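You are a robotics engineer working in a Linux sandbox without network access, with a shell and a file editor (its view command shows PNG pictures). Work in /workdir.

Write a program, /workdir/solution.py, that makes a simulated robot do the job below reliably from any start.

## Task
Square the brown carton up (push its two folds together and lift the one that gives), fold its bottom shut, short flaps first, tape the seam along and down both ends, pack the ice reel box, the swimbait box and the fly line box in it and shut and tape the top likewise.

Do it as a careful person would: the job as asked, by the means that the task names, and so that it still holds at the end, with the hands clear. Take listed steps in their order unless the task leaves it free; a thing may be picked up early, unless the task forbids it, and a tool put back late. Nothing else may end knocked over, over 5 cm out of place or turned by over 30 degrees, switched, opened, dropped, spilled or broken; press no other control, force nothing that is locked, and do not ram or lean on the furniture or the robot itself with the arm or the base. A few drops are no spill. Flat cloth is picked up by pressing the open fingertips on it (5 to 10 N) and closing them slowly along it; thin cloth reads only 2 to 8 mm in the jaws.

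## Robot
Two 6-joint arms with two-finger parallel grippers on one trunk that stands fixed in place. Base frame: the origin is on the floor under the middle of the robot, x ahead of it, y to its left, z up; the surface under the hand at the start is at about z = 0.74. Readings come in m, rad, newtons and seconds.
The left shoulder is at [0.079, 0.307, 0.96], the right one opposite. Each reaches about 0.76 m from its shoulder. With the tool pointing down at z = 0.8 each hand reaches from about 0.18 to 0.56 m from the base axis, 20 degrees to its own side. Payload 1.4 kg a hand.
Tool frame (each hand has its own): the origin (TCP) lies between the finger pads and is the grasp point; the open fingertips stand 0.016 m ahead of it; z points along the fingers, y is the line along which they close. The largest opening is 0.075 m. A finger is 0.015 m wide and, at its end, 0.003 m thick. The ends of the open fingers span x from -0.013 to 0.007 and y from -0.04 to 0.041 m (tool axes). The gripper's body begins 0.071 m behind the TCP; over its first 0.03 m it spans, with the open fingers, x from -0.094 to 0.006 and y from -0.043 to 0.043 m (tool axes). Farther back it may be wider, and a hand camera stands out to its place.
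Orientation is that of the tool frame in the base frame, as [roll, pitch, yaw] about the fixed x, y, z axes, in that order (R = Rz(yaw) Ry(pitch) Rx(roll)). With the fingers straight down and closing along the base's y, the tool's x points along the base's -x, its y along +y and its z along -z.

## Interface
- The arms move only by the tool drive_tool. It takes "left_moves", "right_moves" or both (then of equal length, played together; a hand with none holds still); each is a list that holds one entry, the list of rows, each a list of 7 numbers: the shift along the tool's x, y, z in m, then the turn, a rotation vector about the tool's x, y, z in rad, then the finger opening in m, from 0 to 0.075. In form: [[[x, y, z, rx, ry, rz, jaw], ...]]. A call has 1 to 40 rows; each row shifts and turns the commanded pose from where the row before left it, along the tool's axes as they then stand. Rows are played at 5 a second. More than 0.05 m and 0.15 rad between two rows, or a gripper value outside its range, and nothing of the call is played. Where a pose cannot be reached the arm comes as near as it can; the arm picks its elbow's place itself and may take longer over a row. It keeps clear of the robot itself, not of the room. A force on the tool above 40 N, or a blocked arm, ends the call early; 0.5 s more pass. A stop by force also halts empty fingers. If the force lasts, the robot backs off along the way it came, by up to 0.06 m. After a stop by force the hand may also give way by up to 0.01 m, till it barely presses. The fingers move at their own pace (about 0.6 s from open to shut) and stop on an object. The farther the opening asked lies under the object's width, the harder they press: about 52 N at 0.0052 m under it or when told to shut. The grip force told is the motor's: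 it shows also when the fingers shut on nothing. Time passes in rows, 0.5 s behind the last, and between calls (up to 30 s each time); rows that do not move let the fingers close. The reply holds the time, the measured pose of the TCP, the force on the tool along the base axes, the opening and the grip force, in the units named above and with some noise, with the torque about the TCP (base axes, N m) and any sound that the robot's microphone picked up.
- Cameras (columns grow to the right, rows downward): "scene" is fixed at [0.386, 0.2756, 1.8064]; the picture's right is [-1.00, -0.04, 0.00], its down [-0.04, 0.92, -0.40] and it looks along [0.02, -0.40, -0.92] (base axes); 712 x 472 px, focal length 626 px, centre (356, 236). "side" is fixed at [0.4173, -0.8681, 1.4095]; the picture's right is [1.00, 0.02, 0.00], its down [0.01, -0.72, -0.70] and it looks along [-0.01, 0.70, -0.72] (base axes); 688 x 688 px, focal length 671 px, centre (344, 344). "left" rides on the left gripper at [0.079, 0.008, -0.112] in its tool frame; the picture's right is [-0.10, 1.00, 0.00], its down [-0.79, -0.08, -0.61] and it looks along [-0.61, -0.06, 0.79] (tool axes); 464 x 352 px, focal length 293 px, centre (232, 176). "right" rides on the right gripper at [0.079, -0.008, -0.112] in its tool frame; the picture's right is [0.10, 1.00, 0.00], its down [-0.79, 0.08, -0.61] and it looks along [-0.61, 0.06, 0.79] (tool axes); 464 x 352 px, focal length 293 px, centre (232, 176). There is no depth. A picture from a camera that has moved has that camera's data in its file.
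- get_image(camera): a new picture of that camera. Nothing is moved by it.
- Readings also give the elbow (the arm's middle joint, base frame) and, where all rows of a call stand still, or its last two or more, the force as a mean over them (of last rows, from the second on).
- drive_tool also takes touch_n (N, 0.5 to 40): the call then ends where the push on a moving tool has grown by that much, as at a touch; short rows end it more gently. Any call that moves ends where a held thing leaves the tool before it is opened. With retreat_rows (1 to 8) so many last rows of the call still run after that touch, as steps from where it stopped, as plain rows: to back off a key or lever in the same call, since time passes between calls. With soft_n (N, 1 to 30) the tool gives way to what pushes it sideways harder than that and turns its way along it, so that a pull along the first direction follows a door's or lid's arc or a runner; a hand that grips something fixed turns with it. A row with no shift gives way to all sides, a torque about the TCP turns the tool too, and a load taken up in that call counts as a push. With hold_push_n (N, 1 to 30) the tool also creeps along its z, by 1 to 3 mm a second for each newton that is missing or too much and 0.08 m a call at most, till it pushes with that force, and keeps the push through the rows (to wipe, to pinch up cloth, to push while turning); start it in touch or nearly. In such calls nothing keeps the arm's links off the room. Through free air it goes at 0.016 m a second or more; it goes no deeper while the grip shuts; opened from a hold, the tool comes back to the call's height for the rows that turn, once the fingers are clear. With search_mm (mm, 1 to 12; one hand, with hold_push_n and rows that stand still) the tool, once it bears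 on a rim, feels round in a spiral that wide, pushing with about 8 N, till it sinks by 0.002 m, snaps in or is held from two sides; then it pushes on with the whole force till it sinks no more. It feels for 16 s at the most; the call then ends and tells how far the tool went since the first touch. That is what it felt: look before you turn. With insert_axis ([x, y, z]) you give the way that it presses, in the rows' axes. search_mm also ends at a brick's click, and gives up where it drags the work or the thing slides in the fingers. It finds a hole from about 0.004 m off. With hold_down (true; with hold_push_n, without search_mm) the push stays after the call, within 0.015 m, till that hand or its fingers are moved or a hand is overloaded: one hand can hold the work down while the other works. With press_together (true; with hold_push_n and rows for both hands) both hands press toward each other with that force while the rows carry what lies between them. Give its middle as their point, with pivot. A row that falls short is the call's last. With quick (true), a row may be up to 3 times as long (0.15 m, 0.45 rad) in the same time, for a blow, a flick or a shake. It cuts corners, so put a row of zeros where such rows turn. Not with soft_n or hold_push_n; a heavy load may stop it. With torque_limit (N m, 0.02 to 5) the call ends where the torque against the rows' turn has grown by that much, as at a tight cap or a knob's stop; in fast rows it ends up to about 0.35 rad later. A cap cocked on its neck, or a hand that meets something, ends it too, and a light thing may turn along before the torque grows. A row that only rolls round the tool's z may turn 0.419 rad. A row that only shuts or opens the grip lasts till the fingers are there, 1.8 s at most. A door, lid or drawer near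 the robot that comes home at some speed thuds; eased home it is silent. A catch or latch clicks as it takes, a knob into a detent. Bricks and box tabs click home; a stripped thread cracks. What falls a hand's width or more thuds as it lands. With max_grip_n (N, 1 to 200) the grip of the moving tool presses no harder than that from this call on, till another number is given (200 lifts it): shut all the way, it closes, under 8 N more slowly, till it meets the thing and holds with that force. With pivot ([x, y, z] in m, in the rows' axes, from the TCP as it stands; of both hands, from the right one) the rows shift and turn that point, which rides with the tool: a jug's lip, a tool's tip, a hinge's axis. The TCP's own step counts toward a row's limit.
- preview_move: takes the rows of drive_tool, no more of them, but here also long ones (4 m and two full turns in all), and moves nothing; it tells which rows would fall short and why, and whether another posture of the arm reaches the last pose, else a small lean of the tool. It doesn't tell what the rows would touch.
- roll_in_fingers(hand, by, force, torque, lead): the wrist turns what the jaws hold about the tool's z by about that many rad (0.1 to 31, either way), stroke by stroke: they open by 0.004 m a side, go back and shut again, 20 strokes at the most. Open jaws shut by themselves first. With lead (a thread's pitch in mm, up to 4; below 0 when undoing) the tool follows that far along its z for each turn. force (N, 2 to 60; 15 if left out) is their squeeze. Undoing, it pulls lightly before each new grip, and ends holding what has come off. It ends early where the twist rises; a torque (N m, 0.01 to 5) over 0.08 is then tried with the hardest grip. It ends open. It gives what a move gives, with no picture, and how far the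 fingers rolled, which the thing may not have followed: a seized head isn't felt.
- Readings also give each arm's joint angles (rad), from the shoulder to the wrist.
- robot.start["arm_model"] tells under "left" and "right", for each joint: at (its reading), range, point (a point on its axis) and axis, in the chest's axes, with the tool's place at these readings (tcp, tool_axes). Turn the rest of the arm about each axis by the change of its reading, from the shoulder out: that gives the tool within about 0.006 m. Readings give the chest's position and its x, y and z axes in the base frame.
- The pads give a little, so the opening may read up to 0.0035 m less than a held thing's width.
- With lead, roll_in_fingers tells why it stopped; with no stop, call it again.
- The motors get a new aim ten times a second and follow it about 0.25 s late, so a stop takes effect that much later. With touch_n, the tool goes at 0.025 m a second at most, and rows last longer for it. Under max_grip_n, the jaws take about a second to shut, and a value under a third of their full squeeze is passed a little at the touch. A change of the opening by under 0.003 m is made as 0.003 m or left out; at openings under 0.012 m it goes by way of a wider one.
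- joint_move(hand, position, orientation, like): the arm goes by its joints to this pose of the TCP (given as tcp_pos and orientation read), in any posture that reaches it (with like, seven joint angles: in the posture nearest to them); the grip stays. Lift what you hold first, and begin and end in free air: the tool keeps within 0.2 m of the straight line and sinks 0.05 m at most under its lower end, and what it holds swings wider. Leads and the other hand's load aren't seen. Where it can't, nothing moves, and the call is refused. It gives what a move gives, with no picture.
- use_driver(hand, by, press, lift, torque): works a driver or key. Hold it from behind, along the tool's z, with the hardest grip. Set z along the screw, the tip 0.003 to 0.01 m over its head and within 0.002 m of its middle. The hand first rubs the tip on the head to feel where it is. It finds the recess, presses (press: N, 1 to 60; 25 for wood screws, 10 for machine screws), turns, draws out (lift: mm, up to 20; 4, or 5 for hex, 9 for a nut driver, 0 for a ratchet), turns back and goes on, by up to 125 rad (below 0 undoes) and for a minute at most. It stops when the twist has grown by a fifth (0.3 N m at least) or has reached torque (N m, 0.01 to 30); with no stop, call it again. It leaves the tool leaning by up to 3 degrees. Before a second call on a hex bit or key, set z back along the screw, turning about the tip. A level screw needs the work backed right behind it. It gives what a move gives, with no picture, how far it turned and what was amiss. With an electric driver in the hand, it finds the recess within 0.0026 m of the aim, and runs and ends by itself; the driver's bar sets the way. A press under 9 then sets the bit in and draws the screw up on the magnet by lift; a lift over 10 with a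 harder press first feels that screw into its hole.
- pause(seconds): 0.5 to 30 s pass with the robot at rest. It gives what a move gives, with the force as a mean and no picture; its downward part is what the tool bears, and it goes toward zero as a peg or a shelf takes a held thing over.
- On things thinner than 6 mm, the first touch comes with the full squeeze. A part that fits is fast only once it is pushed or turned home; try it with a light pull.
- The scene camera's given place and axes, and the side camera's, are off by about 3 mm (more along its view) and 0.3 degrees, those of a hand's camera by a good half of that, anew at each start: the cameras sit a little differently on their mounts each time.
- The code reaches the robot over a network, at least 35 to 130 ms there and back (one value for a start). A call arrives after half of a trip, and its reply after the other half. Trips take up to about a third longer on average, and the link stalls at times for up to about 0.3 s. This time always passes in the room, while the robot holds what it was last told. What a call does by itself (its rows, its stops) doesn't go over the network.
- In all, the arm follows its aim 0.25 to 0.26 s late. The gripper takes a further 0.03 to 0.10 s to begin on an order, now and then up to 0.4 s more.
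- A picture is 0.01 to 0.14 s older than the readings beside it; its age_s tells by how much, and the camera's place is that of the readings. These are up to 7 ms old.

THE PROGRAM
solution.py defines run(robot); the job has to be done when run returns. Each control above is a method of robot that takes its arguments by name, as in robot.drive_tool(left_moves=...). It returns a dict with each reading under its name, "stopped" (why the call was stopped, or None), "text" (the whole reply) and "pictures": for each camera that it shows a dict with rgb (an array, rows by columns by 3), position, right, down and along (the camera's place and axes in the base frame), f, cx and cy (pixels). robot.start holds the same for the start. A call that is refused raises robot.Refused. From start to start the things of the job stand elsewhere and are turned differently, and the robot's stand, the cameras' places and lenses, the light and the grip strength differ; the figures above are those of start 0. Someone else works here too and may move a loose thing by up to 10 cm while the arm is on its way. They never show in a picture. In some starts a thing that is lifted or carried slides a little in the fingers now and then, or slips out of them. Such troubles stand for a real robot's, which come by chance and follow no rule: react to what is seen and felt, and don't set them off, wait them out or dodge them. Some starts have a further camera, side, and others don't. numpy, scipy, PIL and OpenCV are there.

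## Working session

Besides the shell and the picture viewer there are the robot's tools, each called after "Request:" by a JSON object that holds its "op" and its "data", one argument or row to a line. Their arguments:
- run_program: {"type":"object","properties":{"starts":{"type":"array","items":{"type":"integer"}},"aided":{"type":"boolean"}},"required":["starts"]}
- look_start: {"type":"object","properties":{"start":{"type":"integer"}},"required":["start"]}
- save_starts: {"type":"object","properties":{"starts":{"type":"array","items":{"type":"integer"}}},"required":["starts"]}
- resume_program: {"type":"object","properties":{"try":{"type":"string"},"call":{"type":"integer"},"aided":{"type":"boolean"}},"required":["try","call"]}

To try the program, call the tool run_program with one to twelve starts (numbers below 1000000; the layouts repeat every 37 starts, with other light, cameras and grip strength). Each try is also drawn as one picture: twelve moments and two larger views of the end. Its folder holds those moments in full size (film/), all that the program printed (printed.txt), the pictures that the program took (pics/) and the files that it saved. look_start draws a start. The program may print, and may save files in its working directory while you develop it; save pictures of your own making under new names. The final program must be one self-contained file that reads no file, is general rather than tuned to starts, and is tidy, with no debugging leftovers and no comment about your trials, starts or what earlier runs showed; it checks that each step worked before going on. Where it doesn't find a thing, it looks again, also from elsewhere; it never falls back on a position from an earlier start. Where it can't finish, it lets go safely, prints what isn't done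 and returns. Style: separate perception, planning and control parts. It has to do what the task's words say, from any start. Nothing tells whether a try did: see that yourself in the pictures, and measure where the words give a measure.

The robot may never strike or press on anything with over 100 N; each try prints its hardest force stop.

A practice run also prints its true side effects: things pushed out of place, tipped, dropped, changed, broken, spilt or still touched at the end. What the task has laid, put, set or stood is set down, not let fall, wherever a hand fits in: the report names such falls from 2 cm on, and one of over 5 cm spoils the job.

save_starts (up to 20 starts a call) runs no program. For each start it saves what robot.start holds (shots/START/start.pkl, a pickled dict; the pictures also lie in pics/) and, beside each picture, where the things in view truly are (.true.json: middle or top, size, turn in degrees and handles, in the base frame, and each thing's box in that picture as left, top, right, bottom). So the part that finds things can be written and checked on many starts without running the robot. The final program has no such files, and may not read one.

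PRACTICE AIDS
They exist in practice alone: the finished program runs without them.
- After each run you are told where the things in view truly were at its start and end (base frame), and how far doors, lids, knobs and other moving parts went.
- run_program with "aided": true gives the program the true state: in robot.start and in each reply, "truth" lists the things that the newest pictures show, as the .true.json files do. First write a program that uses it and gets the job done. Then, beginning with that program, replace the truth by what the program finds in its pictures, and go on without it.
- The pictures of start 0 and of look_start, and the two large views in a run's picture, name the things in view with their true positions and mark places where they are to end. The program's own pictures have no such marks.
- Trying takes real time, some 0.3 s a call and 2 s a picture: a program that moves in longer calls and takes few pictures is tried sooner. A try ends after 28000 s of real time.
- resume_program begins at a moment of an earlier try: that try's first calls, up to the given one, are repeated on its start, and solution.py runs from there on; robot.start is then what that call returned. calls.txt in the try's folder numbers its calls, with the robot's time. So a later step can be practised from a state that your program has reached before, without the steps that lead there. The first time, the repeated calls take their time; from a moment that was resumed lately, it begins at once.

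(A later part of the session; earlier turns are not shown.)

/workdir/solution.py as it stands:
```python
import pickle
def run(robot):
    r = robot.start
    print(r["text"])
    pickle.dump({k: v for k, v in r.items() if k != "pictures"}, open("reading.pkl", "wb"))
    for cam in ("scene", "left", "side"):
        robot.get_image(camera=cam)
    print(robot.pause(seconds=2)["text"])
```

```bash
cd /workdir && R=runs/128_start285; ls $R/pics; python3 dev/mont.py v/b.jpg 2 600 $R/pics/*scene.png $R/pics/*left.png; sed -n 1,91p src/20_arm.py
```

```text
551_scene.json
551_scene.png
552_left.json
552_left.png
553_side.json
553_side.png
# ----------------------------------------------------------------------------------------------
# The arm's kinematics
# ----------------------------------------------------------------------------------------------

ARM_BASE = {"left": vec(0.06, 0.3, 0.96), "right": vec(0.06, -0.3, 0.96)}
SHOULDER_OFFSET, UPPER_ARM, FOREARM, FOREARM_BEND, WRIST_LINK = 0.02, 0.264, 0.2522, 0.2403, 0.074
WRIST_IN_TOOL = vec(-0.044, 0, -0.1663)
TIP = vec(-0.003, 0, 0.016)
JOINT_LOW = vec(-2.58, -1.535, 0.30, -1.535, -1.535, -2.059)
JOINT_HIGH = vec(2.58, 2.059, 3.054, 1.535, 1.535, 2.059)
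SERVO_GIVE = 1 / vec(320, 400, 300, 15, 15, 15)
LINK_GIVE = vec(1.5, 1.7, 0.7, 8, 8, 8) / 1000
LINK_MASSES = vec(1.0, 1.0, 0.35, 0.35, 0.6)
# The errors of the pose of each arm's base and of its joint angles; set by the calibration.
ARM_ERRORS = dict.fromkeys(HANDS, (np.eye(4), np.zeros(6)))


def arm_posture(hand, tool):
    """Joint angles (yaw, shoulder, elbow, wrist pitch, wrist yaw, roll) and the arm's corner points."""
    centre = apply(tool, WRIST_IN_TOOL)
    yaw = heading(centre - ARM_BASE[hand])
    out = swung(X, Y, yaw)
    along = tool[..., :3, 2]
    pitch = np.arctan2(dot(along, out), along[..., 2]) % (2 * np.pi)
    link, axis = swung(Z, out, pitch), swung(Z, out, pitch - np.pi / 2)
    wrist_yaw = np.arctan2(dot(cross(link, along), axis), dot(link, along))
    roll = np.arctan2(dot(tool[..., :3, 1], axis), -dot(tool[..., :3, 0], axis))
    shoulder = ARM_BASE[hand] + SHOULDER_OFFSET * out
    wrist = centre - WRIST_LINK * link
    span = wrist - shoulder
    cosine = (dot(span, span) - UPPER_ARM ** 2 - FOREARM ** 2) / (2 * UPPER_ARM * FOREARM)
    bend = np.arccos(np.clip(cosine, -1, 1))
    lift = np.arctan2(dot(span, out), span[..., 2]) - np.arctan2(FOREARM * np.sin(bend),
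                                                                 UPPER_ARM + FOREARM * np.cos(bend))
    elbow = shoulder + UPPER_ARM * swung(Z, out, lift)
    bend = bend + FOREARM_BEND
    joints = [yaw, lift, bend - 2 * np.maximum(cosine - 1, 0), pitch - lift - bend, wrist_yaw, roll]
    return np.stack(joints, axis=-1), (shoulder, elbow, wrist, centre)


def reach_margin(hand, tool):
    """How far the nearest joint is from its end; below zero where the pose is out of reach."""
    base, offsets = ARM_ERRORS[hand]
    joints = arm_posture(hand, inverse(base) @ tool)[0] - offsets
    return np.minimum(joints - JOINT_LOW, JOINT_HIGH - joints).min(axis=-1)


def arm_forward(hand, joints):
    """Tool pose for these joint angles, with a point on each joint's axis and the axes."""
    yaw, lift, bend, wrist_pitch, wrist_yaw, roll = np.moveaxis(joints, -1, 0)
    out = swung(X, Y, yaw)
    across = cross(Z, out)
    pitch = lift + bend + wrist_pitch
    link, axis = swung(Z, out, pitch), swung(Z, out, pitch - np.pi / 2)
    shoulder = ARM_BASE[hand] + SHOULDER_OFFSET * out
    elbow = shoulder + UPPER_ARM * swung(Z, out, lift)
    wrist = elbow + FOREARM * swung(Z, out, lift + bend - FOREARM_BEND)
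    centre = wrist + WRIST_LINK * link
    along = swung(link, cross(axis, link), wrist_yaw)
    axes = tool_axes(along, swung(-axis, cross(axis, along), roll))
    points = np.stack([shoulder - SHOULDER_OFFSET * out, shoulder, elbow, wrist, centre, centre], axis=-2)
    turns = np.stack([Z + 0 * out, across, across, across, axis, along], axis=-2)
    return placed(WRIST_IN_TOOL, axes, centre), points, turns


def joint_torques(hand, tool, force, point=TIP):
    _, points, turns = arm_forward(hand, arm_posture(hand, tool)[0])
    return dot(cross(turns, apply(tool, point)[..., None, :] - points), np.asarray(force)[..., None, :])


def bent(hand, tool, change):
    """The tool's pose after small changes of the joint angles."""
    return arm_forward(hand, arm_posture(hand, tool)[0] + change)[0]


def pressing(hand, tool, force, point=TIP):
    """The pose to command so that the soft arm holds the tool here while its point pushes with a force."""
    return bent(hand, tool, joint_torques(hand, tool, force, point) * (SERVO_GIVE + LINK_GIVE))


def sag(hand, tool):
    """How far the arm's own weight bends each joint, unseen by the motors."""
    _, points, turns = arm_forward(hand, arm_posture(hand, tool)[0])
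    shoulder, elbow, wrist, centre = np.moveaxis(points, -2, 0)[1:5]
    middles = [(shoulder + elbow) / 2, (elbow + wrist) / 2, 0.3 * wrist + 0.7 * centre, centre,
               apply(tool, (-0.044, 0, -0.09))]
    torques = sum(-9.81 * mass * cross(turns, middle[..., None, :] - points)[..., 2] * (np.arange(6) < link + 2)
                  for link, (mass, middle) in enumerate(zip(LINK_MASSES, middles)))
    return torques * LINK_GIVE
```

View /workdir/v/b.jpg

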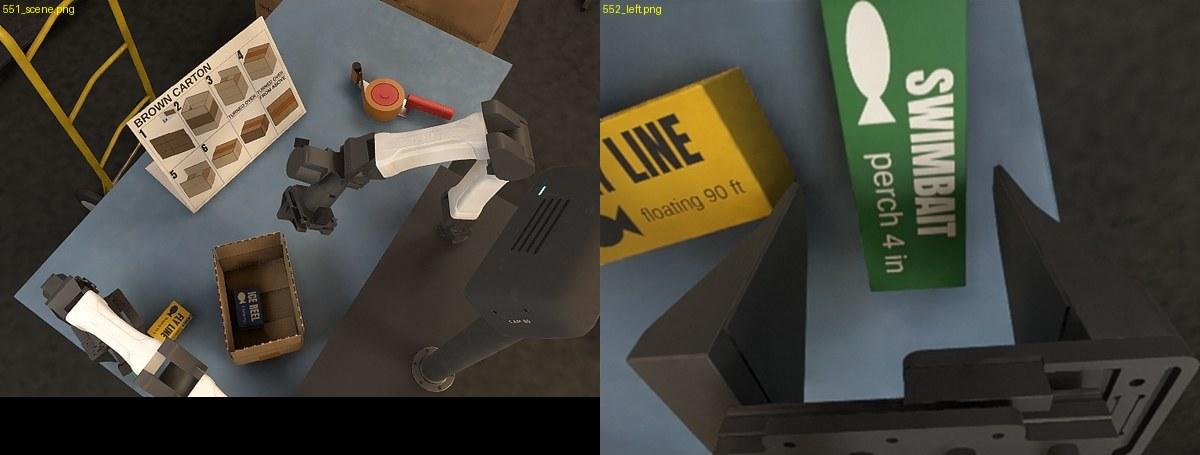

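```bash
cd /workdir && cp clean_125.py solution.py && wc -l src/* && cat src/60*
```

```text
   125 src/10_geometry.py
    91 src/20_arm.py
   223 src/22_shapes.py
   119 src/25_clearance.py
   206 src/30_vision.py
   355 src/32_finding.py
   161 src/40_scene.py
    80 src/42_plan_looks.py
   130 src/43_plan_flat.py
   189 src/44_plan_flaps.py
   114 src/45_plan_carry.py
   198 src/46_plan_items.py
   140 src/47_plan_gun.py
   135 src/48_plan_tape.py
   143 src/49_plan_places.py
   194 src/60_rig.py
   235 src/62_lookout.py
   574 src/70_job.py
  3412 total
# ----------------------------------------------------------------------------------------------
# Control: the arms
# ----------------------------------------------------------------------------------------------

ROW_TIME, MOST_ROWS = 0.2, 40


def thinned(start, path, shift, turn):
    """Few of a way's poses, with about this shift or turn between them."""
    poses = np.array([start, *path])
    distance, angle = gap(poses[:-1], poses[1:])
    cost = np.append(0, np.cumsum(np.maximum(np.maximum(distance / shift, angle / turn), 1e-6)))
    places = np.interp(np.linspace(0, cost[-1], int(np.ceil(1.05 * cost[-1])) + 1)[1:], cost, np.arange(len(poses)))
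    return [between(poses[k], poses[k + 1], place - k)
            for place, k in zip(places, np.minimum(places.astype(int), len(poses) - 2))]


class Rig:
    """The robot, driven by the true poses of its hands."""

    def __init__(self, robot, scene):
        self.robot, self.scene, self.reading = robot, scene, robot.start
        self.calibration = Calibration(robot.start)
        self.sent = {hand: read_pose(robot.start, hand) for hand in HANDS}
        self.openings = dict.fromkeys(HANDS, OPEN)
        self.held, self.fallen, self.heard = {}, set(), []
        eyes = [picture["position"] for camera, picture in robot.start["pictures"].items() if camera not in HANDS]
        self.rests = {hand: plan_rest(hand, eyes) for hand in HANDS}

    def at(self, hand):
        return self.calibration.true(hand, read_pose(self.reading, hand))

    def gap(self, hand):
        return self.reading[hand + "_finger_gap"]

    def force(self, hand):
        return np.array(self.reading[hand + "_contact_force"])

    def borne(self, hand):
        """How far a hand stays above where it was sent, which tells how hard it bears on something."""
        return (read_pose(self.reading, hand) - self.sent[hand])[2, 3]

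    def load(self, hand):
        if hand in self.held:
            name, grip = self.held[hand]
            return self.scene.things[name].load(grip)

    def balls(self, hand):
        return arm_balls(hand, self.at(hand), self.gap(hand), self.load(hand))

    def view(self, camera, picture=None):
        picture = picture or self.robot.get_image(camera=camera)["pictures"][camera]
        return View(camera, picture, self.calibration, [arm_balls(h, self.at(h), self.gap(h)) for h in HANDS])

    def bearing(self, hand, tools):
        """The poses to aim at, so that a heavy load does not pull the hand down from these."""
        name, grip = self.held.get(hand, (None, None))
        return pressing(hand, tools, GUN_WEIGHT * Z, apply(inverse(grip), GUN_WEIGHT_POINT)) if name == GUN else tools

    def follow(self, paths, speed=0.1, spin=0.6, still=0, **options):
        """Move hands together through equally many poses each. Gives whether a wanted touch has ended the move."""
        aims = {hand: np.array([self.sent[hand], *self.calibration.read(hand, self.bearing(hand, np.array(path)))])
                for hand, path in paths.items()}
        distance, angle = np.max([gap(path[:-1], path[1:]) for path in aims.values()], axis=0)
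        counts = np.ceil(np.maximum(distance / speed, angle / spin) / ROW_TIME - 0.02).astype(int)
        steps = [(k, (n + 1) / count) for k, count in enumerate(counts) for n in range(count)]
        steps += [(len(counts) - 1, 1)] * max(still, not steps)
        for first in range(0, len(steps), MOST_ROWS):
            moves = {}
            for hand, path in aims.items():
                rows = []
                for k, share in steps[first:first + MOST_ROWS]:
                    aim = between(path[k], path[k + 1], share)
                    step, self.sent[hand] = inverse(self.sent[hand]) @ aim, aim
                    rows.append([float(value) for value in (*step[:3, 3], *rotvec_of(step), self.openings[hand])])
                moves[hand + "_moves"] = [rows]
            trouble = self.call(self.robot.drive_tool, **moves, **options)
            if trouble:
                self.sent.update({hand: read_pose(self.reading, hand) for hand in paths})
                if "touch_n" in options and "as was asked" in trouble:
                    return True
                raise Mishap(trouble)
        return False

    def lower(self, hand, tools, leeway=0.008):
        """Take a hand gently down through some poses; it may bear on something only at about the last one's height."""
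        if self.follow({hand: tools}, 0.03, touch_n=10) and self.at(hand)[2, 3] > tools[-1][2, 3] + leeway:
            raise Mishap(f"the {hand} hand has met something on its way down")

    def call(self, control, **arguments):
        """Gives what has cut the call short, if anything."""
        try:
            self.reading = control(**arguments)
        except self.robot.Refused as refusal:
            return "refused: " + str(refusal)
        lines, trouble = self.reading["text"].split("\n"), self.reading["stopped"]
        self.heard += [sound for line in lines if line.startswith("heard") for sound in re.findall(r"\w+", line)]
        if trouble:
            self.sent = {hand: read_pose(self.reading, hand) for hand in HANDS}
        for hand, (name, grip) in list(self.held.items()):
            thing, frame = self.scene.things[name], self.at(hand) @ inverse(grip)
            if self.gap(hand) < 0.012 or f"({hand} hand): the held thing left" in str(trouble):
                self.fallen.add(self.release(hand))
                frame, trouble = thing.resting(frame), f"the {name} has slipped out of the fingers"
            self.scene.put(at(thing, frame))
        return trouble or next((line for line in lines if "out of reach" in line), None)

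    def hold(self, hand, name, grip, tool):
        """Note that a hand has taken a thing with its tool at a pose, and give the pose at which the thing lay."""
        self.held[hand] = name, grip
        self.fallen.discard(name)
        return tool @ inverse(grip)

    def release(self, hand):
        """Note that a hand carries its load no longer, and give the load's name."""
        return self.held.pop(hand)[0]

    def play(self, *strokes, **manner):
        return self.follow({stroke.hand: stroke.aims() for stroke in strokes}, **manner)

    def pause(self, seconds):
        if trouble := self.call(self.robot.pause, seconds=seconds):
            raise Mishap(trouble)

    def set_fingers(self, hand, opening, force=200, rows=4):
        self.openings[hand] = opening
        trouble = self.call(self.robot.drive_tool, max_grip_n=force,
                            **{hand + "_moves": [[[0.0] * 6 + [float(opening)]] * rows]})
        if trouble and "left the tool" not in trouble:
            raise Mishap(trouble)

    def rooms(self, hand, opening):
        """The clearances of an arm from each thing, the table and the robot, as a function of its tool's poses."""
        load, other = self.load(hand), self.balls(OTHER[hand])
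        scene = self.scene.without(*[name for name, _ in self.held.values()])
        groups = [scene.blocks(*set(scene.things) - {name}) for name in scene.things] + [[TABLE_BLOCK]]
        groups += [scene.carton.blocks()] if CARTON in scene.things else []

        def rooms(tools):
            balls = arm_balls(hand, tools, opening, load)
            from_things = [clearance(balls, group) for group in groups]
            return np.stack([*from_things, own_room(balls), spacing(balls, other) - 0.03], -1)

        return rooms

    def travel(self, hand, goal, opening=None):
        """Take a hand through free air to a pose; the other arm makes way if it has to."""
        opening = self.openings[hand] if opening is None else opening
        self.make_way(hand, [goal])
        rooms = self.rooms(hand, self.gap(hand) if hand in self.held else max(opening, self.gap(hand)))
        path = free_path(hand, self.at(hand), goal, rooms)
        if path is None:
            raise Mishap(f"the {hand} arm finds no free way")
        self.openings[hand] = opening
        speed, spin = (0.16, 0.55) if hand in self.held else (0.24, 0.72)
        self.follow({hand: thinned(self.at(hand), path, speed * ROW_TIME, spin * ROW_TIME)}, speed, spin, still=1)
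        distance, angle = gap(self.sent[hand], read_pose(self.reading, hand))
        if distance > 0.02 and hand not in self.held:
            raise Mishap(f"something holds the {hand} hand back")
        if (distance > 0.004 or angle > 2 * DEG) and hand not in self.held:
            self.sent[hand] = read_pose(self.reading, hand)
            self.follow({hand: [goal]}, still=1)

    def make_way(self, hand, tools):
        """Draw the other arm back if it is idle and near any of these poses."""
        other = OTHER[hand]
        near = spacing(arm_balls(hand, np.array(tools), OPEN, self.load(hand)), self.balls(other)).min() < 0.06
        if near and other not in self.held and not self.resting(other):
            self.rest(other)

    def resting(self, hand):
        return gap(self.at(hand), self.rests[hand])[0] < 0.03

    def rest(self, *hands):
        for hand in hands:
            if not self.resting(hand):
                self.travel(hand, self.rests[hand])

    def withdraw(self):
        """Stop pressing with both hands at once, and back each out of whatever it has stopped in."""
        with contextlib.suppress(Mishap):
            self.follow({hand: [self.at(hand)] for hand in HANDS}, 0.06)
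        scene = self.scene.without(*[name for name, _ in self.held.values()])
        for hand in HANDS:
            if hand not in self.held and self.reading[hand + "_gripper_force"] > 2 and self.gap(hand) > BOARD / 3:
                self.set_fingers(hand, min(self.gap(hand) + 0.025, OPEN))
        for hand in sorted(HANDS, key=lambda hand: hand not in self.held):
            if self.rooms(hand, self.gap(hand))(self.at(hand)).min() < 0.02:
                way = plan_withdrawal(scene, hand, self.at(hand), self.gap(hand), self.balls(OTHER[hand]),
                                      self.load(hand))
                with contextlib.suppress(Mishap):
                    self.follow({hand: [way]}, 0.06)
```

```bash
cd /workdir && cat runs/127_start292/printed.txt | head -60; ls runs/127_start292/film; echo; cat runs/127_start285/printed.txt | head -40
```

```text
trying again: the tape gun has slipped out of the fingers
trying again: the arms find no way to reach the tape gun
trying again: something holds the right hand back
trying again: the tape gun is not where it was
Giving up: too many attempts have failed. Not done: taping the bottom, turning the carton over, packing the ice reel box, packing the swimbait box, packing the fly line box, folding the top's short flaps, folding the top's long flaps, taping the top, putting the tape gun back.
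00_0s.png
01_137s.png
02_329s.png
03_460s.png
04_569s.png
05_616s.png
06_692s.png
07_734s.png
08_772s.png
09_812s.png
10_855s.png
11_892s.png

trying again: the swimbait box is not where it was
trying again: the fly line box is not where it was
trying again: something holds the left hand back
trying again: something holds the left hand back
trying again: something holds the left hand back
trying again: something holds the left hand back
trying again: something holds the left hand back
trying again: something holds the left hand back
trying again: something holds the left hand back
Giving up: too many attempts have failed. Not done: packing the swimbait box, packing the fly line box, folding the top's short flaps, folding the top's long flaps, taping the top, putting the tape gun back.
```

```bash
cd /workdir && sed -n 1,300p src/70_job.py
```

```text
# ----------------------------------------------------------------------------------------------
# Control: the job, step by step
# ----------------------------------------------------------------------------------------------

class Job:
    def __init__(self, robot):
        self.scene = Scene()
        self.rig = Rig(robot, self.scene)
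        self.lookout = Lookout(self.rig)
        self.squaring_place = self.squaring_worth = self.gun_home = self.taken_from = None
        self.gun_taken = self.taped = self.flap_doubted = False
        self.packed = {}

    def steps(self):
        return [("finding the things", self.survey),
                ("making room", self.make_room),
                ("laying the carton straight", self.lay_straight),
                ("squaring the carton up", self.square_up),
                ("standing the carton bottom up", self.stand_up),
                ("folding the bottom's short flaps", self.shut_shorts),
                ("folding the bottom's long flaps", self.shut_longs),
                ("taping the bottom", self.seal),
                ("turning the carton over", self.turn_over),
                *[("packing the " + name, functools.partial(self.pack, name)) for name in PACKING],
                ("folding the top's short flaps", self.shut_shorts),
                ("folding the top's long flaps", self.shut_longs),
                ("taping the top", self.seal),
                ("putting the tape gun back", self.return_gun)]

    def achieve(self, done, act, attempts=4):
        """Act until a check is passed; after a mishap, back out and take stock before going on."""
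        tried = 0
        while tried < attempts:
            try:
                if done():
                    return
                act()
                tried += 1
            except Mishap as mishap:
                print("trying again:", mishap)
                self.recover(closely=tried > 0 or not isinstance(mishap, Moved))
                tried += 0.5 if isinstance(mishap, Moved) else 1
        if not done():
            raise Stuck("too many attempts have failed")

    def clear_hands(self):
        """Back out of the work, lay down what is held and draw the arms back."""
        rig = self.rig
        for attempt in range(4):
            with contextlib.suppress(Mishap):
                rig.withdraw()
                if attempt % 2:
                    rig.rest(*set(HANDS) - set(rig.held))
                for hand, (name, _) in list(rig.held.items()):
                    if name == GUN:
                        self.lay_gun(self.taken_from)
                    else:
                        self.set_down(hand, self.taken_from, leeway=0.01 + 0.01 * attempt)
                return rig.rest(*HANDS)
        if rig.held:
            raise Stuck("a hand cannot lay down what it holds")

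    def let_go(self):
        """End with empty hands; what cannot be laid at its place is lowered onto whatever lies under it."""
        rig = self.rig
        with contextlib.suppress(Stuck):
            return self.clear_hands()
        for hand in list(rig.held):
            with contextlib.suppress(Mishap):
                tool = rig.at(hand)
                rig.follow({hand: [shifted(tool, (TABLE - tool[2, 3]) * Z)]}, 0.03, touch_n=10)
            rig.release(hand)
            rig.set_fingers(hand, OPEN)
        with contextlib.suppress(Stuck):
            self.clear_hands()

    def recover(self, closely):
        self.clear_hands()
        views, fallen = self.lookout.views(), self.rig.fallen
        with contextlib.suppress(Mishap):
            self.lookout.relocate_carton(views, closely)
            views += self.lookout.look_over_boxes() if closely else []
            for name in [GUN, *ITEMS]:
                if name in fallen and name in ITEMS and self.lookout.sees_inside("left", name):
                    self.note_packed(name)
                elif name in fallen:
                    self.lookout.find_anew(name, views)
                    self.lookout.inspect_anew(name)
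                elif name in self.scene.things:
                    self.lookout.locate(name, views)

    def approach(self, name, goals, opening=None):
        """Bring hands to poses near a thing and look again. Gives the small shift that the new look asks for."""
        before = self.scene.things[name].frame
        for hand, goal in goals.items():
            self.rig.travel(hand, goal, opening[hand] if isinstance(opening, dict) else opening)
        views = self.lookout.views(*goals)
        now = self.lookout.locate(name, views).frame
        if name in ITEMS:
            self.lookout.check_boxes(views, but=name)
        distance, angle = gap(before, now)
        if distance > 0.015 or angle > 6 * DEG:
            raise Moved(f"the {name} is not where it was")
        return now @ inverse(before)

    def survey(self):
        self.lookout.survey()
        self.gun_home = self.scene.things[GUN].frame

    # Boxes

    def take(self, name, hand, grip):
        rig, box = self.rig, self.scene.things[name]
        tool = self.approach(name, {hand: shifted(box.frame @ grip, HOVER * Z)}, OPEN) @ box.frame @ grip
        rig.follow({hand: [shifted(tool, 0.03 * Z), tool]}, 0.08)
        rig.set_fingers(hand, 0, force=12, rows=6)
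        if abs(rig.gap(hand) - width_in(box, grip) + 0.002) > 0.006:
            rig.set_fingers(hand, OPEN)
            raise Mishap(f"the grip has missed the {name}")
        self.taken_from = rig.hold(hand, name, grip, tool)
        rig.follow({hand: [shifted(tool, 0.025 * Z)]}, 0.08)

    def transfer(self, name, goals):
        """Carry a box to one of these poses. One that is out of reach is drawn nearer, once its way is free."""
        scene = self.scene
        try:
            hand, grip, goal = plan_transfer(scene, name, goals)
        except NoWay:
            with contextlib.suppress(NoWay):
                return self.push(name, *plan_hook(scene, name))
            name, hand, grip, goal = plan_clearing(scene, name, needed_room(scene, self.squaring_place))
        self.take(name, hand, grip)
        self.set_down(hand, goal)

    def set_down(self, hand, goal, leeway=0.008):
        rig, (name, grip) = self.rig, self.rig.held[hand]
        goal = free_spot(self.scene, name, hand, grip, goal)
        rig.travel(hand, shifted(goal @ grip, HOVER * Z))
        self.lookout.check_boxes(self.lookout.views(hand), but=name)
        rig.lower(hand, [shifted(goal @ grip, -0.001 * Z)], leeway)
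        rig.release(hand)
        rig.set_fingers(hand, letting_go(self.scene.things[name], grip, goal))
        self.scene.put(at(self.scene.things[name], goal))
        if leans(goal):
            rig.follow({hand: [goal @ grip @ pose(-HOVER * Z)]}, 0.05)
            return self.lookout.inspect_anew(name)
        rig.follow({hand: [shifted(goal @ grip, HOVER * Z)]})
        self.lookout.locate(name, self.lookout.views(hand))

    def push(self, name, stroke, goal):
        """Move a thing toward a pose without gripping it; the gun may roll over on the way."""
        shift = self.approach(name, {stroke.hand: stroke.tools[0]}, 0)
        self.rig.play(stroke.moved(shift), speed=0.05)
        self.scene.put(at(self.scene.things[name], shift @ goal))
        if name == GUN:
            return self.lookout.inspect_anew(name)
        self.lookout.inspect(name, [stroke.hand])

    def make_room(self):
        self.squaring_place, self.squaring_worth = plan_squaring_place(self.scene.without(*ITEMS))
        self.clear_way(0.012)

    def boxes_left_first(self):
        return sorted(set(ITEMS) & set(self.scene.things), key=lambda name: -self.scene.things[name].frame[1, 3])

    def clear_way(self, leeway=0.025):
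        """Set aside any box that lies where the carton is to go; someone may have moved one there."""
        scene, views = self.scene, self.lookout.views()
        for name in [GUN, *self.boxes_left_first()]:
            self.lookout.locate(name, views)
        needed = needed_room(scene, self.squaring_place)
        for name in self.boxes_left_first():
            self.achieve(lambda: intrusion(scene.things[name], needed) < leeway,
                         lambda: self.transfer(name, parking_spots(scene, name, needed)))

    def gather_boxes(self):
        """Bring the boxes into easy reach, as far as can be, while the carton does not stand before them."""
        scene, needed = self.scene, needed_room(self.scene, self.squaring_place)
        self.clear_way()
        for name in self.boxes_left_first():
            with contextlib.suppress(Stuck):
                self.achieve(lambda: is_handy(scene, name),
                             lambda: self.transfer(name, handy_spots(scene, name, needed)), attempts=6)
        self.clear_way()

    # The flat carton

    def lay_straight(self):
        def lies_straight():
            place, enough = self.scene.carton.place(), min(0.15, 0.7 * self.squaring_worth)
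            distance, angle = gap(place, self.squaring_place)
            return (distance < 0.012 and angle < 3 * DEG or squaring_worths(self.scene, place[None])[0] > enough
                    and stand_up_worth(self.scene, place) > enough)

        self.achieve(lies_straight, lambda: self.slide(lying(self.squaring_place, FLAT)), attempts=7)

    def slide(self, goal):
        strokes, slid = plan_slide(self.scene, goal)
        shift = self.approach(CARTON, {stroke.hand: stroke.tools[0] for stroke in strokes}, 0)
        self.rig.play(*[stroke.moved(shift) for stroke in strokes], speed=0.06)
        self.scene.put(at(slid, shift @ slid.frame))
        self.lookout.locate(CARTON, self.lookout.views(*HANDS))

    def square_up(self):
        self.clear_way()
        self.achieve(lambda: self.scene.carton.is_squared(), self.square, attempts=8)

    def square(self):
        self.lay_straight()
        rig, carton = self.rig, self.scene.carton
        squaring = Squaring(carton.place(), carton.lean + SHUT)
        self.approach(CARTON, squaring.beside(0.035), {"left": 0, "right": OPEN})
        squaring.place = self.scene.carton.place()
        rig.follow({hand: [squaring.beside(0.015)[hand], tool] for hand, tool in squaring.beside(-0.006).items()}, 0.05)
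        for hand in HANDS:
            squaring.feel(hand, rig.at(hand))
        rig.play(*squaring.lift(), speed=0.05)
        self.bear_down(squaring)
        rig.follow({"left": [squaring.prop(0.014, 0.01), squaring.prop(0.13, 0.13)]})
        rig.follow({"right": squaring.overbend()}, 0.04)
        rig.pause(8)
        rig.follow({"right": squaring.release()}, 0.06)
        squared, *others = opening_stages(squaring.place)
        self.scene.put(squared)
        self.lookout.inspect(CARTON, HANDS, *others)

    def bear_down(self, squaring):
        """Where the pad slides past the upper corner, the other finger is brought down on the upper wall instead."""
        for tilt, lower in (20, 0), (8, 0), *[(8, 0.003)] * 4:
            squaring.levels["right"] -= lower
            self.rig.follow({"right": [squaring.steady(tilt)]}, 0.04)
            if self.rig.borne("right") > BEARING:
                return
        raise Mishap("the walls have not risen with the right hand")

    # Moving the carton

    def stand_up(self):
        def advance():
            self.square_up()
            self.tip(taping_places(self.scene))

        self.achieve(lambda: self.scene.carton.stands(), advance, attempts=6)

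    def turn_over(self):
        self.gather_boxes()
        self.scene.put(self.scene.carton.folded(range(4), SHUT).other_end())
        self.taped = False
        self.achieve(lambda: self.scene.carton.stands(), lambda: self.tip(packing_places(self.scene)), attempts=8)

    def tip(self, places):
        """Take the carton a quarter turn nearer to standing at one of these places, from where that can be done."""
        scene = self.scene
        if scene.carton.frame[2, 2] < -0.7:
            return self.squeeze_carry(*self.plan_at(rolling_places(scene), plan_lay_down, 0.025, 8 * DEG))
        if planned_worth(plan_stand_up, scene, places) < 2 * LEAST:
            with contextlib.suppress(NoWay):
                if scene.carton.lower.min() > FOLDED:
                    self.bring_to(lying_places(scene), 0.01, 4 * DEG)
                else:
                    self.squeeze_carry(*plan_lay_down(scene)[1:])
        self.pinch_carry(*plan_stand_up(scene, places)[1:])

    def clasp(self, clasp, shift):
        self.rig.follow({clasp.hand: shift @ clasp.tools}, 0.06)
        self.rig.set_fingers(clasp.hand, clasp.shut, clasp.force, rows=5)
        if self.rig.gap(clasp.hand) < BOARD / 3:
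            raise Mishap("the grip has missed the flap")

    def unclasp(self, clasp):
        self.rig.set_fingers(clasp.hand, min(max(clasp.opening, self.rig.gap(clasp.hand) + 0.02), OPEN), rows=3)

    def pinch_carry(self, hand, grip, hover, way):
        rig, carton = self.rig, self.scene.carton
        rig.make_way(hand, way @ grip)
        clasp = Clasp(hand, [carton.frame @ hover, carton.frame @ grip])
        self.clasp(clasp, self.approach(CARTON, {hand: clasp.tools[0]}, clasp.opening))
        rig.follow({hand: way[:-1] @ grip}, 0.08, 0.45)
        rig.follow({hand: way[-1:] @ grip}, 0.04)
        self.unclasp(clasp)
        pinched = np.argmin([board.distance(apply(grip, TIP)) for board in carton.solids[1::3]])
        carried = at(carton, way[-1])
        self.scene.put(carried if carton.stands() else carried.squared(pinched))
        rig.follow({hand: [way[-1] @ hover]})
        self.lookout.inspect(CARTON, None, carried)

    def bring_to(self, places, distance=0.018, angle=6 * DEG):
        """Slide the standing carton to one of the first of these poses: by a free flap, or else by two walls."""
        scene, goals = self.scene, self.scene.carton.resting(places[:12])

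        def is_there():
            scene.put(scene.carton.like(goals[0]))
            distances, angles = gap(scene.carton.frame, goals)
            return np.any((distances < distance) & (angles < angle))

        def slide():
            try:
                plan = plan_pinch(scene, goals)[1:]
            except Mishap:
                return self.slide(goals[0])
```

```bash
cd /workdir && sed -n 300,574p src/70_job.py
```

```text
                return self.slide(goals[0])
            self.pinch_carry(*plan)

        with contextlib.suppress(Stuck):
            self.achieve(is_there, slide, attempts=3)

    def plan_at(self, places, planner, *tolerances):
        """Plan work on the carton at the first of some places; if the arms are cramped there, at the best other."""
        self.bring_to(places, *tolerances)
        if planned_worth(planner, self.scene) < 2.5 * LEAST:
            self.bring_to(best_place(self.scene, places, planner)[None], 0.008, 3 * DEG)
        return planner(self.scene)[1:]

    def squeeze_carry(self, strokes, goal):
        shift = self.approach(CARTON, {stroke.hand: stroke.tools[0] for stroke in strokes}, OPEN)
        self.rig.play(*[stroke.moved(shift) for stroke in strokes], speed=0.05, spin=0.3)
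        unmoved = self.scene.carton
        self.scene.put(at(unmoved, shift @ goal))
        self.lookout.inspect(CARTON, HANDS, unmoved)

    # Flaps

    def shut_shorts(self):
        self.achieve(lambda: not self.raised(SHORTS, CREASED), lambda: self.shut_short(self.raised(SHORTS, CREASED)[0]),
                     attempts=8)

    def shut_longs(self):
        self.achieve(lambda: not self.raised(LONGS, BENT), lambda: self.shut_long(self.raised(LONGS, BENT)[0]),
                     attempts=7)

    def raised(self, flaps, angle):
        """Those of the upper flaps that are folded by less than this angle."""
        return [index for index in flaps if self.scene.carton.upper[index] < angle]

    def shut_short(self, index):
        def is_square():
            return abs(self.scene.carton.lean) < 4 * DEG + 0.2 * self.scene.carton.upper[:2].max()

        self.achieve(is_square, self.tuck)
        if self.raised([index], FOLDED):
            self.fold(index)
        if not self.raised([index], FOLDED):
            self.crease(index)

    def shut_long(self, index):
        """A long flap that does not go down has jammed on the short ones, which are then creased once more."""
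        self.fold(index)
        if len(self.raised(LONGS, BENT)) == 2:
            for short in SHORTS:
                self.shut_short(short)

    def tuck(self):
        rig, (clasps, ways) = self.rig, self.plan_at(taping_places(self.scene), plan_tuck)
        shift = self.approach(CARTON, {clasp.hand: clasp.tools[0] for clasp in clasps}, PINCH_OPENING)
        for clasp in clasps:
            self.clasp(clasp, shift)
        rig.follow({hand: shift @ way[:-3] for hand, way in ways.items()}, 0.04, 0.3)
        rig.pause(4)
        rig.follow({hand: shift @ way[-3:-1] for hand, way in ways.items()}, 0.04, 0.3)
        for clasp in clasps:
            self.unclasp(clasp)
        rig.follow({hand: shift @ way[-1:] for hand, way in ways.items()}, 0.06)
        self.scene.put(self.scene.carton.changed(lean=0.3 * self.scene.carton.lean))
        self.lookout.inspect_flaps(clasps[0].hand, [0], SPRINGS_TO * TUCK)

    def fold(self, index):
        strokes, comes, leaves = self.plan_at(taping_places(self.scene), functools.partial(plan_fold, index=index))
        shift, back = self.approach(CARTON, comes, 0), int(SPRINGS_TO * len(strokes[0].tools))
        self.rig.play(*[stroke.moved(shift) for stroke in strokes], speed=0.04, spin=0.4)
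        self.rig.pause(4)
        self.rig.follow({stroke.hand: shift @ [*stroke.tools[:back - 1:-1], leaves[stroke.hand]]
                         for stroke in strokes}, 0.06)
        self.lookout.inspect_flaps(strokes[0].hand, [index], SPRINGS_TO * BENDS[index])

    def crease(self, index):
        """Folded card springs back, so a short flap is pinched far down against its wall for a while."""
        clasp, = self.plan_at(taping_places(self.scene), functools.partial(plan_straddle, index=index))
        shift = self.approach(CARTON, {clasp.hand: clasp.tools[0]}, clasp.opening)
        self.clasp(clasp, shift)
        self.rig.pause(9)
        self.unclasp(clasp)
        self.rig.follow({clasp.hand: shift @ clasp.tools[::-1]}, 0.08)
        self.lookout.inspect_flaps(clasp.hand, [index], SHUT)

    # The tape gun

    def take_gun(self, grip):
        rig, gun = self.rig, self.scene.things[GUN]
        hover = gun.frame @ backed_off(grip)
        shift = self.approach(GUN, {"right": hover}, GUN_OPENING)
        tool = shift @ gun.frame @ grip
        rig.follow({"right": [between(shift @ hover, tool, 0.5), tool]}, 0.08, still=1)
        rig.set_fingers("right", 0, rows=5)
        if abs(rig.gap("right") - width_in(gun, grip)) > 0.004:
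            rig.set_fingers("right", GUN_OPENING)
            raise Mishap("the grip has missed the " + GUN)
        self.taken_from = rig.hold("right", GUN, grip, tool)
        if not self.gun_taken:
            self.gun_home, self.gun_taken = self.taken_from, True
        rig.follow({"right": [tool, shifted(tool, 0.03 * Z)]}, 0.06)

    def lay_gun(self, goal):
        """A gun that is left to tip over would come to rest on the lower finger, so that sinks to the table first."""
        rig, (_, grip) = self.rig, self.rig.held["right"]
        tool, hover = goal @ grip, goal @ backed_off(grip)
        tips = abs(tool[2, 1]) > 0.5
        opening = OPEN if tips and quarters_over(goal) else GUN_OPENING
        rig.travel("right", shifted(tool, 0.03 * Z))
        rig.follow({"right": [tool]}, 0.04)
        rig.release("right")
        rig.follow({"right": [tool]}, 0.04)
        rig.set_fingers("right", opening)
        self.scene.put(at(self.scene.things[GUN], goal))
        if not tips:
            rig.follow({"right": [hover]})
            return self.lookout.locate(GUN, self.lookout.views("right"))
        sunk = shifted(tool, -(clearance(arm_balls("right", tool, opening), [TABLE_BLOCK]) + 0.002) * Z)
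        rig.follow({"right": [sunk]}, 0.03, still=2)
        rig.follow({"right": [shifted(sunk, (hover - tool)[:3, 3] * (1, 1, 0)), hover]}, 0.06)
        self.lookout.inspect_anew(GUN)

    def shift_gun(self, goals):
        """Lay the gun down at one of these poses; one that has fallen is first drawn into reach and righted."""
        scene, fallen_over = self.scene, quarters_over(self.scene.things[GUN].frame)
        if fallen_over % 2 and planned_worth(plan_topple, scene):
            return self.push(GUN, *plan_topple(scene)[1:])
        try:
            grip, goal = plan_righting(scene) if fallen_over else plan_gun_shift(scene, goals)
        except NoWay:
            return self.push(GUN, *plan_drag(scene))
        self.take_gun(grip)
        self.lay_gun(goal)

    def fetch_gun(self, grip):
        """The grip for taping is mostly out of reach, so the gun is first laid down turned."""
        def is_ready():
            frame = self.scene.things[GUN].frame
            return not quarters_over(frame) and gun_worth(self.scene, frame, grip) > 2 * LEAST

        self.achieve(is_ready, lambda: self.shift_gun(gun_stands(self.scene, self.gun_home, grip)), attempts=10)
        self.take_gun(grip)

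    def return_gun(self):
        def is_home():
            distance, angle = gap(self.scene.things[GUN].frame, self.gun_home)
            return distance < 0.03 and angle < 18 * DEG and GUN not in self.rig.fallen

        near_home = around(self.gun_home, 0.016, 12 * DEG)
        self.achieve(is_home, lambda: self.shift_gun(gun_spots(self.scene, near_home, 0.003)[::5]), attempts=10)
        self.rig.rest(*HANDS)

    # Taping

    def seal(self):
        self.achieve(lambda: self.taped and self.lookout.inspect_tape(), self.tape, attempts=9)

    def tape(self):
        if GUN in self.rig.fallen and gun_is_in_the_way(self.scene):
            self.return_gun()
        self.shut_longs()
        rig, (taping,) = self.rig, self.plan_at(taping_places(self.scene), plan_taping)
        self.fetch_gun(taping.grip)
        rig.travel("right", shifted(taping.stroke("start").tools[0], 0.04 * Z))
        taping = Taping(self.scene, [self.lookout.inspect_load("right", from_aside=True)])
        rig.follow({"right": taping.stroke("start").tools[:1]}, 0.06)
        self.begin_strip(taping)
        self.end_strip(taping)
        self.taped = True
        self.lay_gun(self.taken_from)

    def roll_on(self, *strokes, **manner):
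        """Lay tape, which must be heard to come off the roll before it is heard to part. Gives how often it rips."""
        self.rig.heard.clear()
        self.rig.play(*strokes, **manner)
        sounds = [sound for sound in self.rig.heard if sound in ("rip", "snap")]
        if sounds[:1] != ["rip"]:
            raise Mishap("the tape has parted" if sounds else "the tape has not taken hold")
        return sounds.count("rip")

    def begin_strip(self, taping):
        """The left hand shuts the long flaps and holds them till the tape is up one end and over the corner.

        A flap that looks raised twice in a row is left to the closer inspection that follows the taping.
        """
        rig = self.rig
        self.approach(CARTON, {"left": taping.pressed(0, [OVER_FLAPS], [0]).tools[0]}, OPEN)
        closing = (OPEN, 0.04, 0), (0.06, 0.028, 5), (0.04, 0.013, 10), (HOLD_OPENING, 0, HOLD_PUSHES[0])
        for opening, height, push in closing:
            rig.openings["left"], hold = opening, taping.pressed(0, [height], [push])
            rig.play(hold, speed=0.04, still=1)
        if taping.left_over_top(0, rig.at("left")) > 0.01:
            raise Mishap("the long flaps do not shut")
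        self.flap_doubted = not self.lookout.sees_shut(self.lookout.views("left")) and not self.flap_doubted
        if self.flap_doubted:
            raise Mishap("a long flap has slipped past the fingers")
        self.scene.put(self.scene.carton.folded(range(4), SHUT))
        leaving = taping.pressed(0, [0, OVER_FLAPS], [0, 0])
        self.roll_on(*taping.backed("start", hold), speed=0.035, still=2)
        rig.play(*taping.backed("ease", hold), speed=0.035)
        self.lookout.glance(CARTON, self.lookout.views("left"))
        self.roll_on(taping.stroke("corner"), speed=0.035)
        rig.play(leaving, speed=0.08)
        self.lookout.glance(CARTON, self.lookout.views("left"))
        rig.rest("left")

    def end_strip(self, taping):
        rig = self.rig
        self.roll_on(taping.stroke("seam"), speed=0.04)
        rig.travel("left", taping.pressed(1, [OVER_TOP], [0]).tools[0], HOLD_OPENING)
        self.lookout.glance(CARTON, self.lookout.views("left"))
        hold = taping.pressed(1, [0, 0], [0, HOLD_PUSHES[1]])
        rig.play(hold, speed=0.05)
        if self.roll_on(*taping.backed("end", hold), speed=0.03) < 2:
            rig.play(*taping.backed("again", hold), speed=0.03)
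        rig.play(*taping.backed("cut", hold), speed=0.03, spin=0.25)
        rig.play(taping.pressed(1, [0, OVER_TOP], [0, 0]), speed=0.08)
        rig.rest("left")

    # Packing

    def pack(self, name):
        self.achieve(lambda: name in self.packed, lambda: self.put_in(name), attempts=8)

    def put_in(self, name):
        """A box that has come to stand on a narrow face would be in the short flaps' way, so it is laid flat first."""
        rig, scene = self.rig, self.scene
        if not lies_flat(scene.things[name]):
            return self.fetch_box(name, leaning_spots(scene, name))
        level = FLOOR + (max(self.packed.values()) if len(self.packed) == 2 else 0)
        planner = functools.partial(plan_packing, name=name, level=level)
        try:
            hand, grip, way = self.plan_at(packing_places(scene), planner, 0.025, 10 * DEG)
        except NoWay:
            return self.fetch_box(name, packing_stands(scene, name, level))
        self.take(name, hand, grip)
        self.approach(CARTON, {hand: way[0] @ grip})
        grip = self.lookout.inspect_load(hand)
        tools = plan_packing(scene, name, level, (hand, grip))[3] @ grip
        rig.travel(hand, tools[0])
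        try:
            rig.follow({hand: tools[1:3]}, 0.06)
            rig.lower(hand, tools[3:])
            rig.release(hand)
            rig.set_fingers(hand, rig.gap(hand) + 0.008)
        finally:
            rig.follow({hand: [tool for tool in tools[::-1] if tool[2, 3] > rig.at(hand)[2, 3]] or tools[:1]}, 0.08)
        if not self.lookout.sees_inside(hand, name):
            rig.fallen.add(name)
            raise Mishap(f"the {name} is not in the carton")
        self.note_packed(name)

    def fetch_box(self, name, stands):
        """Take a box to one of these poses; to get at one that lies behind the carton, that is moved aside."""
        try:
            self.transfer(name, stands)
        except NoWay:
            self.bring_to(taping_places(self.scene))
            self.gather_boxes()

    def note_packed(self, name):
        box = self.scene.things.pop(name)
        self.rig.fallen.discard(name)
        self.packed[name] = 2 * box.solids[0].half[np.abs(box.frame[2, :3]).argmax()]


def run(robot):
    job = Job(robot)
    steps = job.steps()
    for index, (_, step) in enumerate(steps):
        try:
            step()
        except Exception as trouble:
            print(f"Giving up: {trouble}. Not done:", ", ".join(name for name, _ in steps[index:]) + ".")
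            return job.let_go()
    print("The carton is packed and taped shut.")
```

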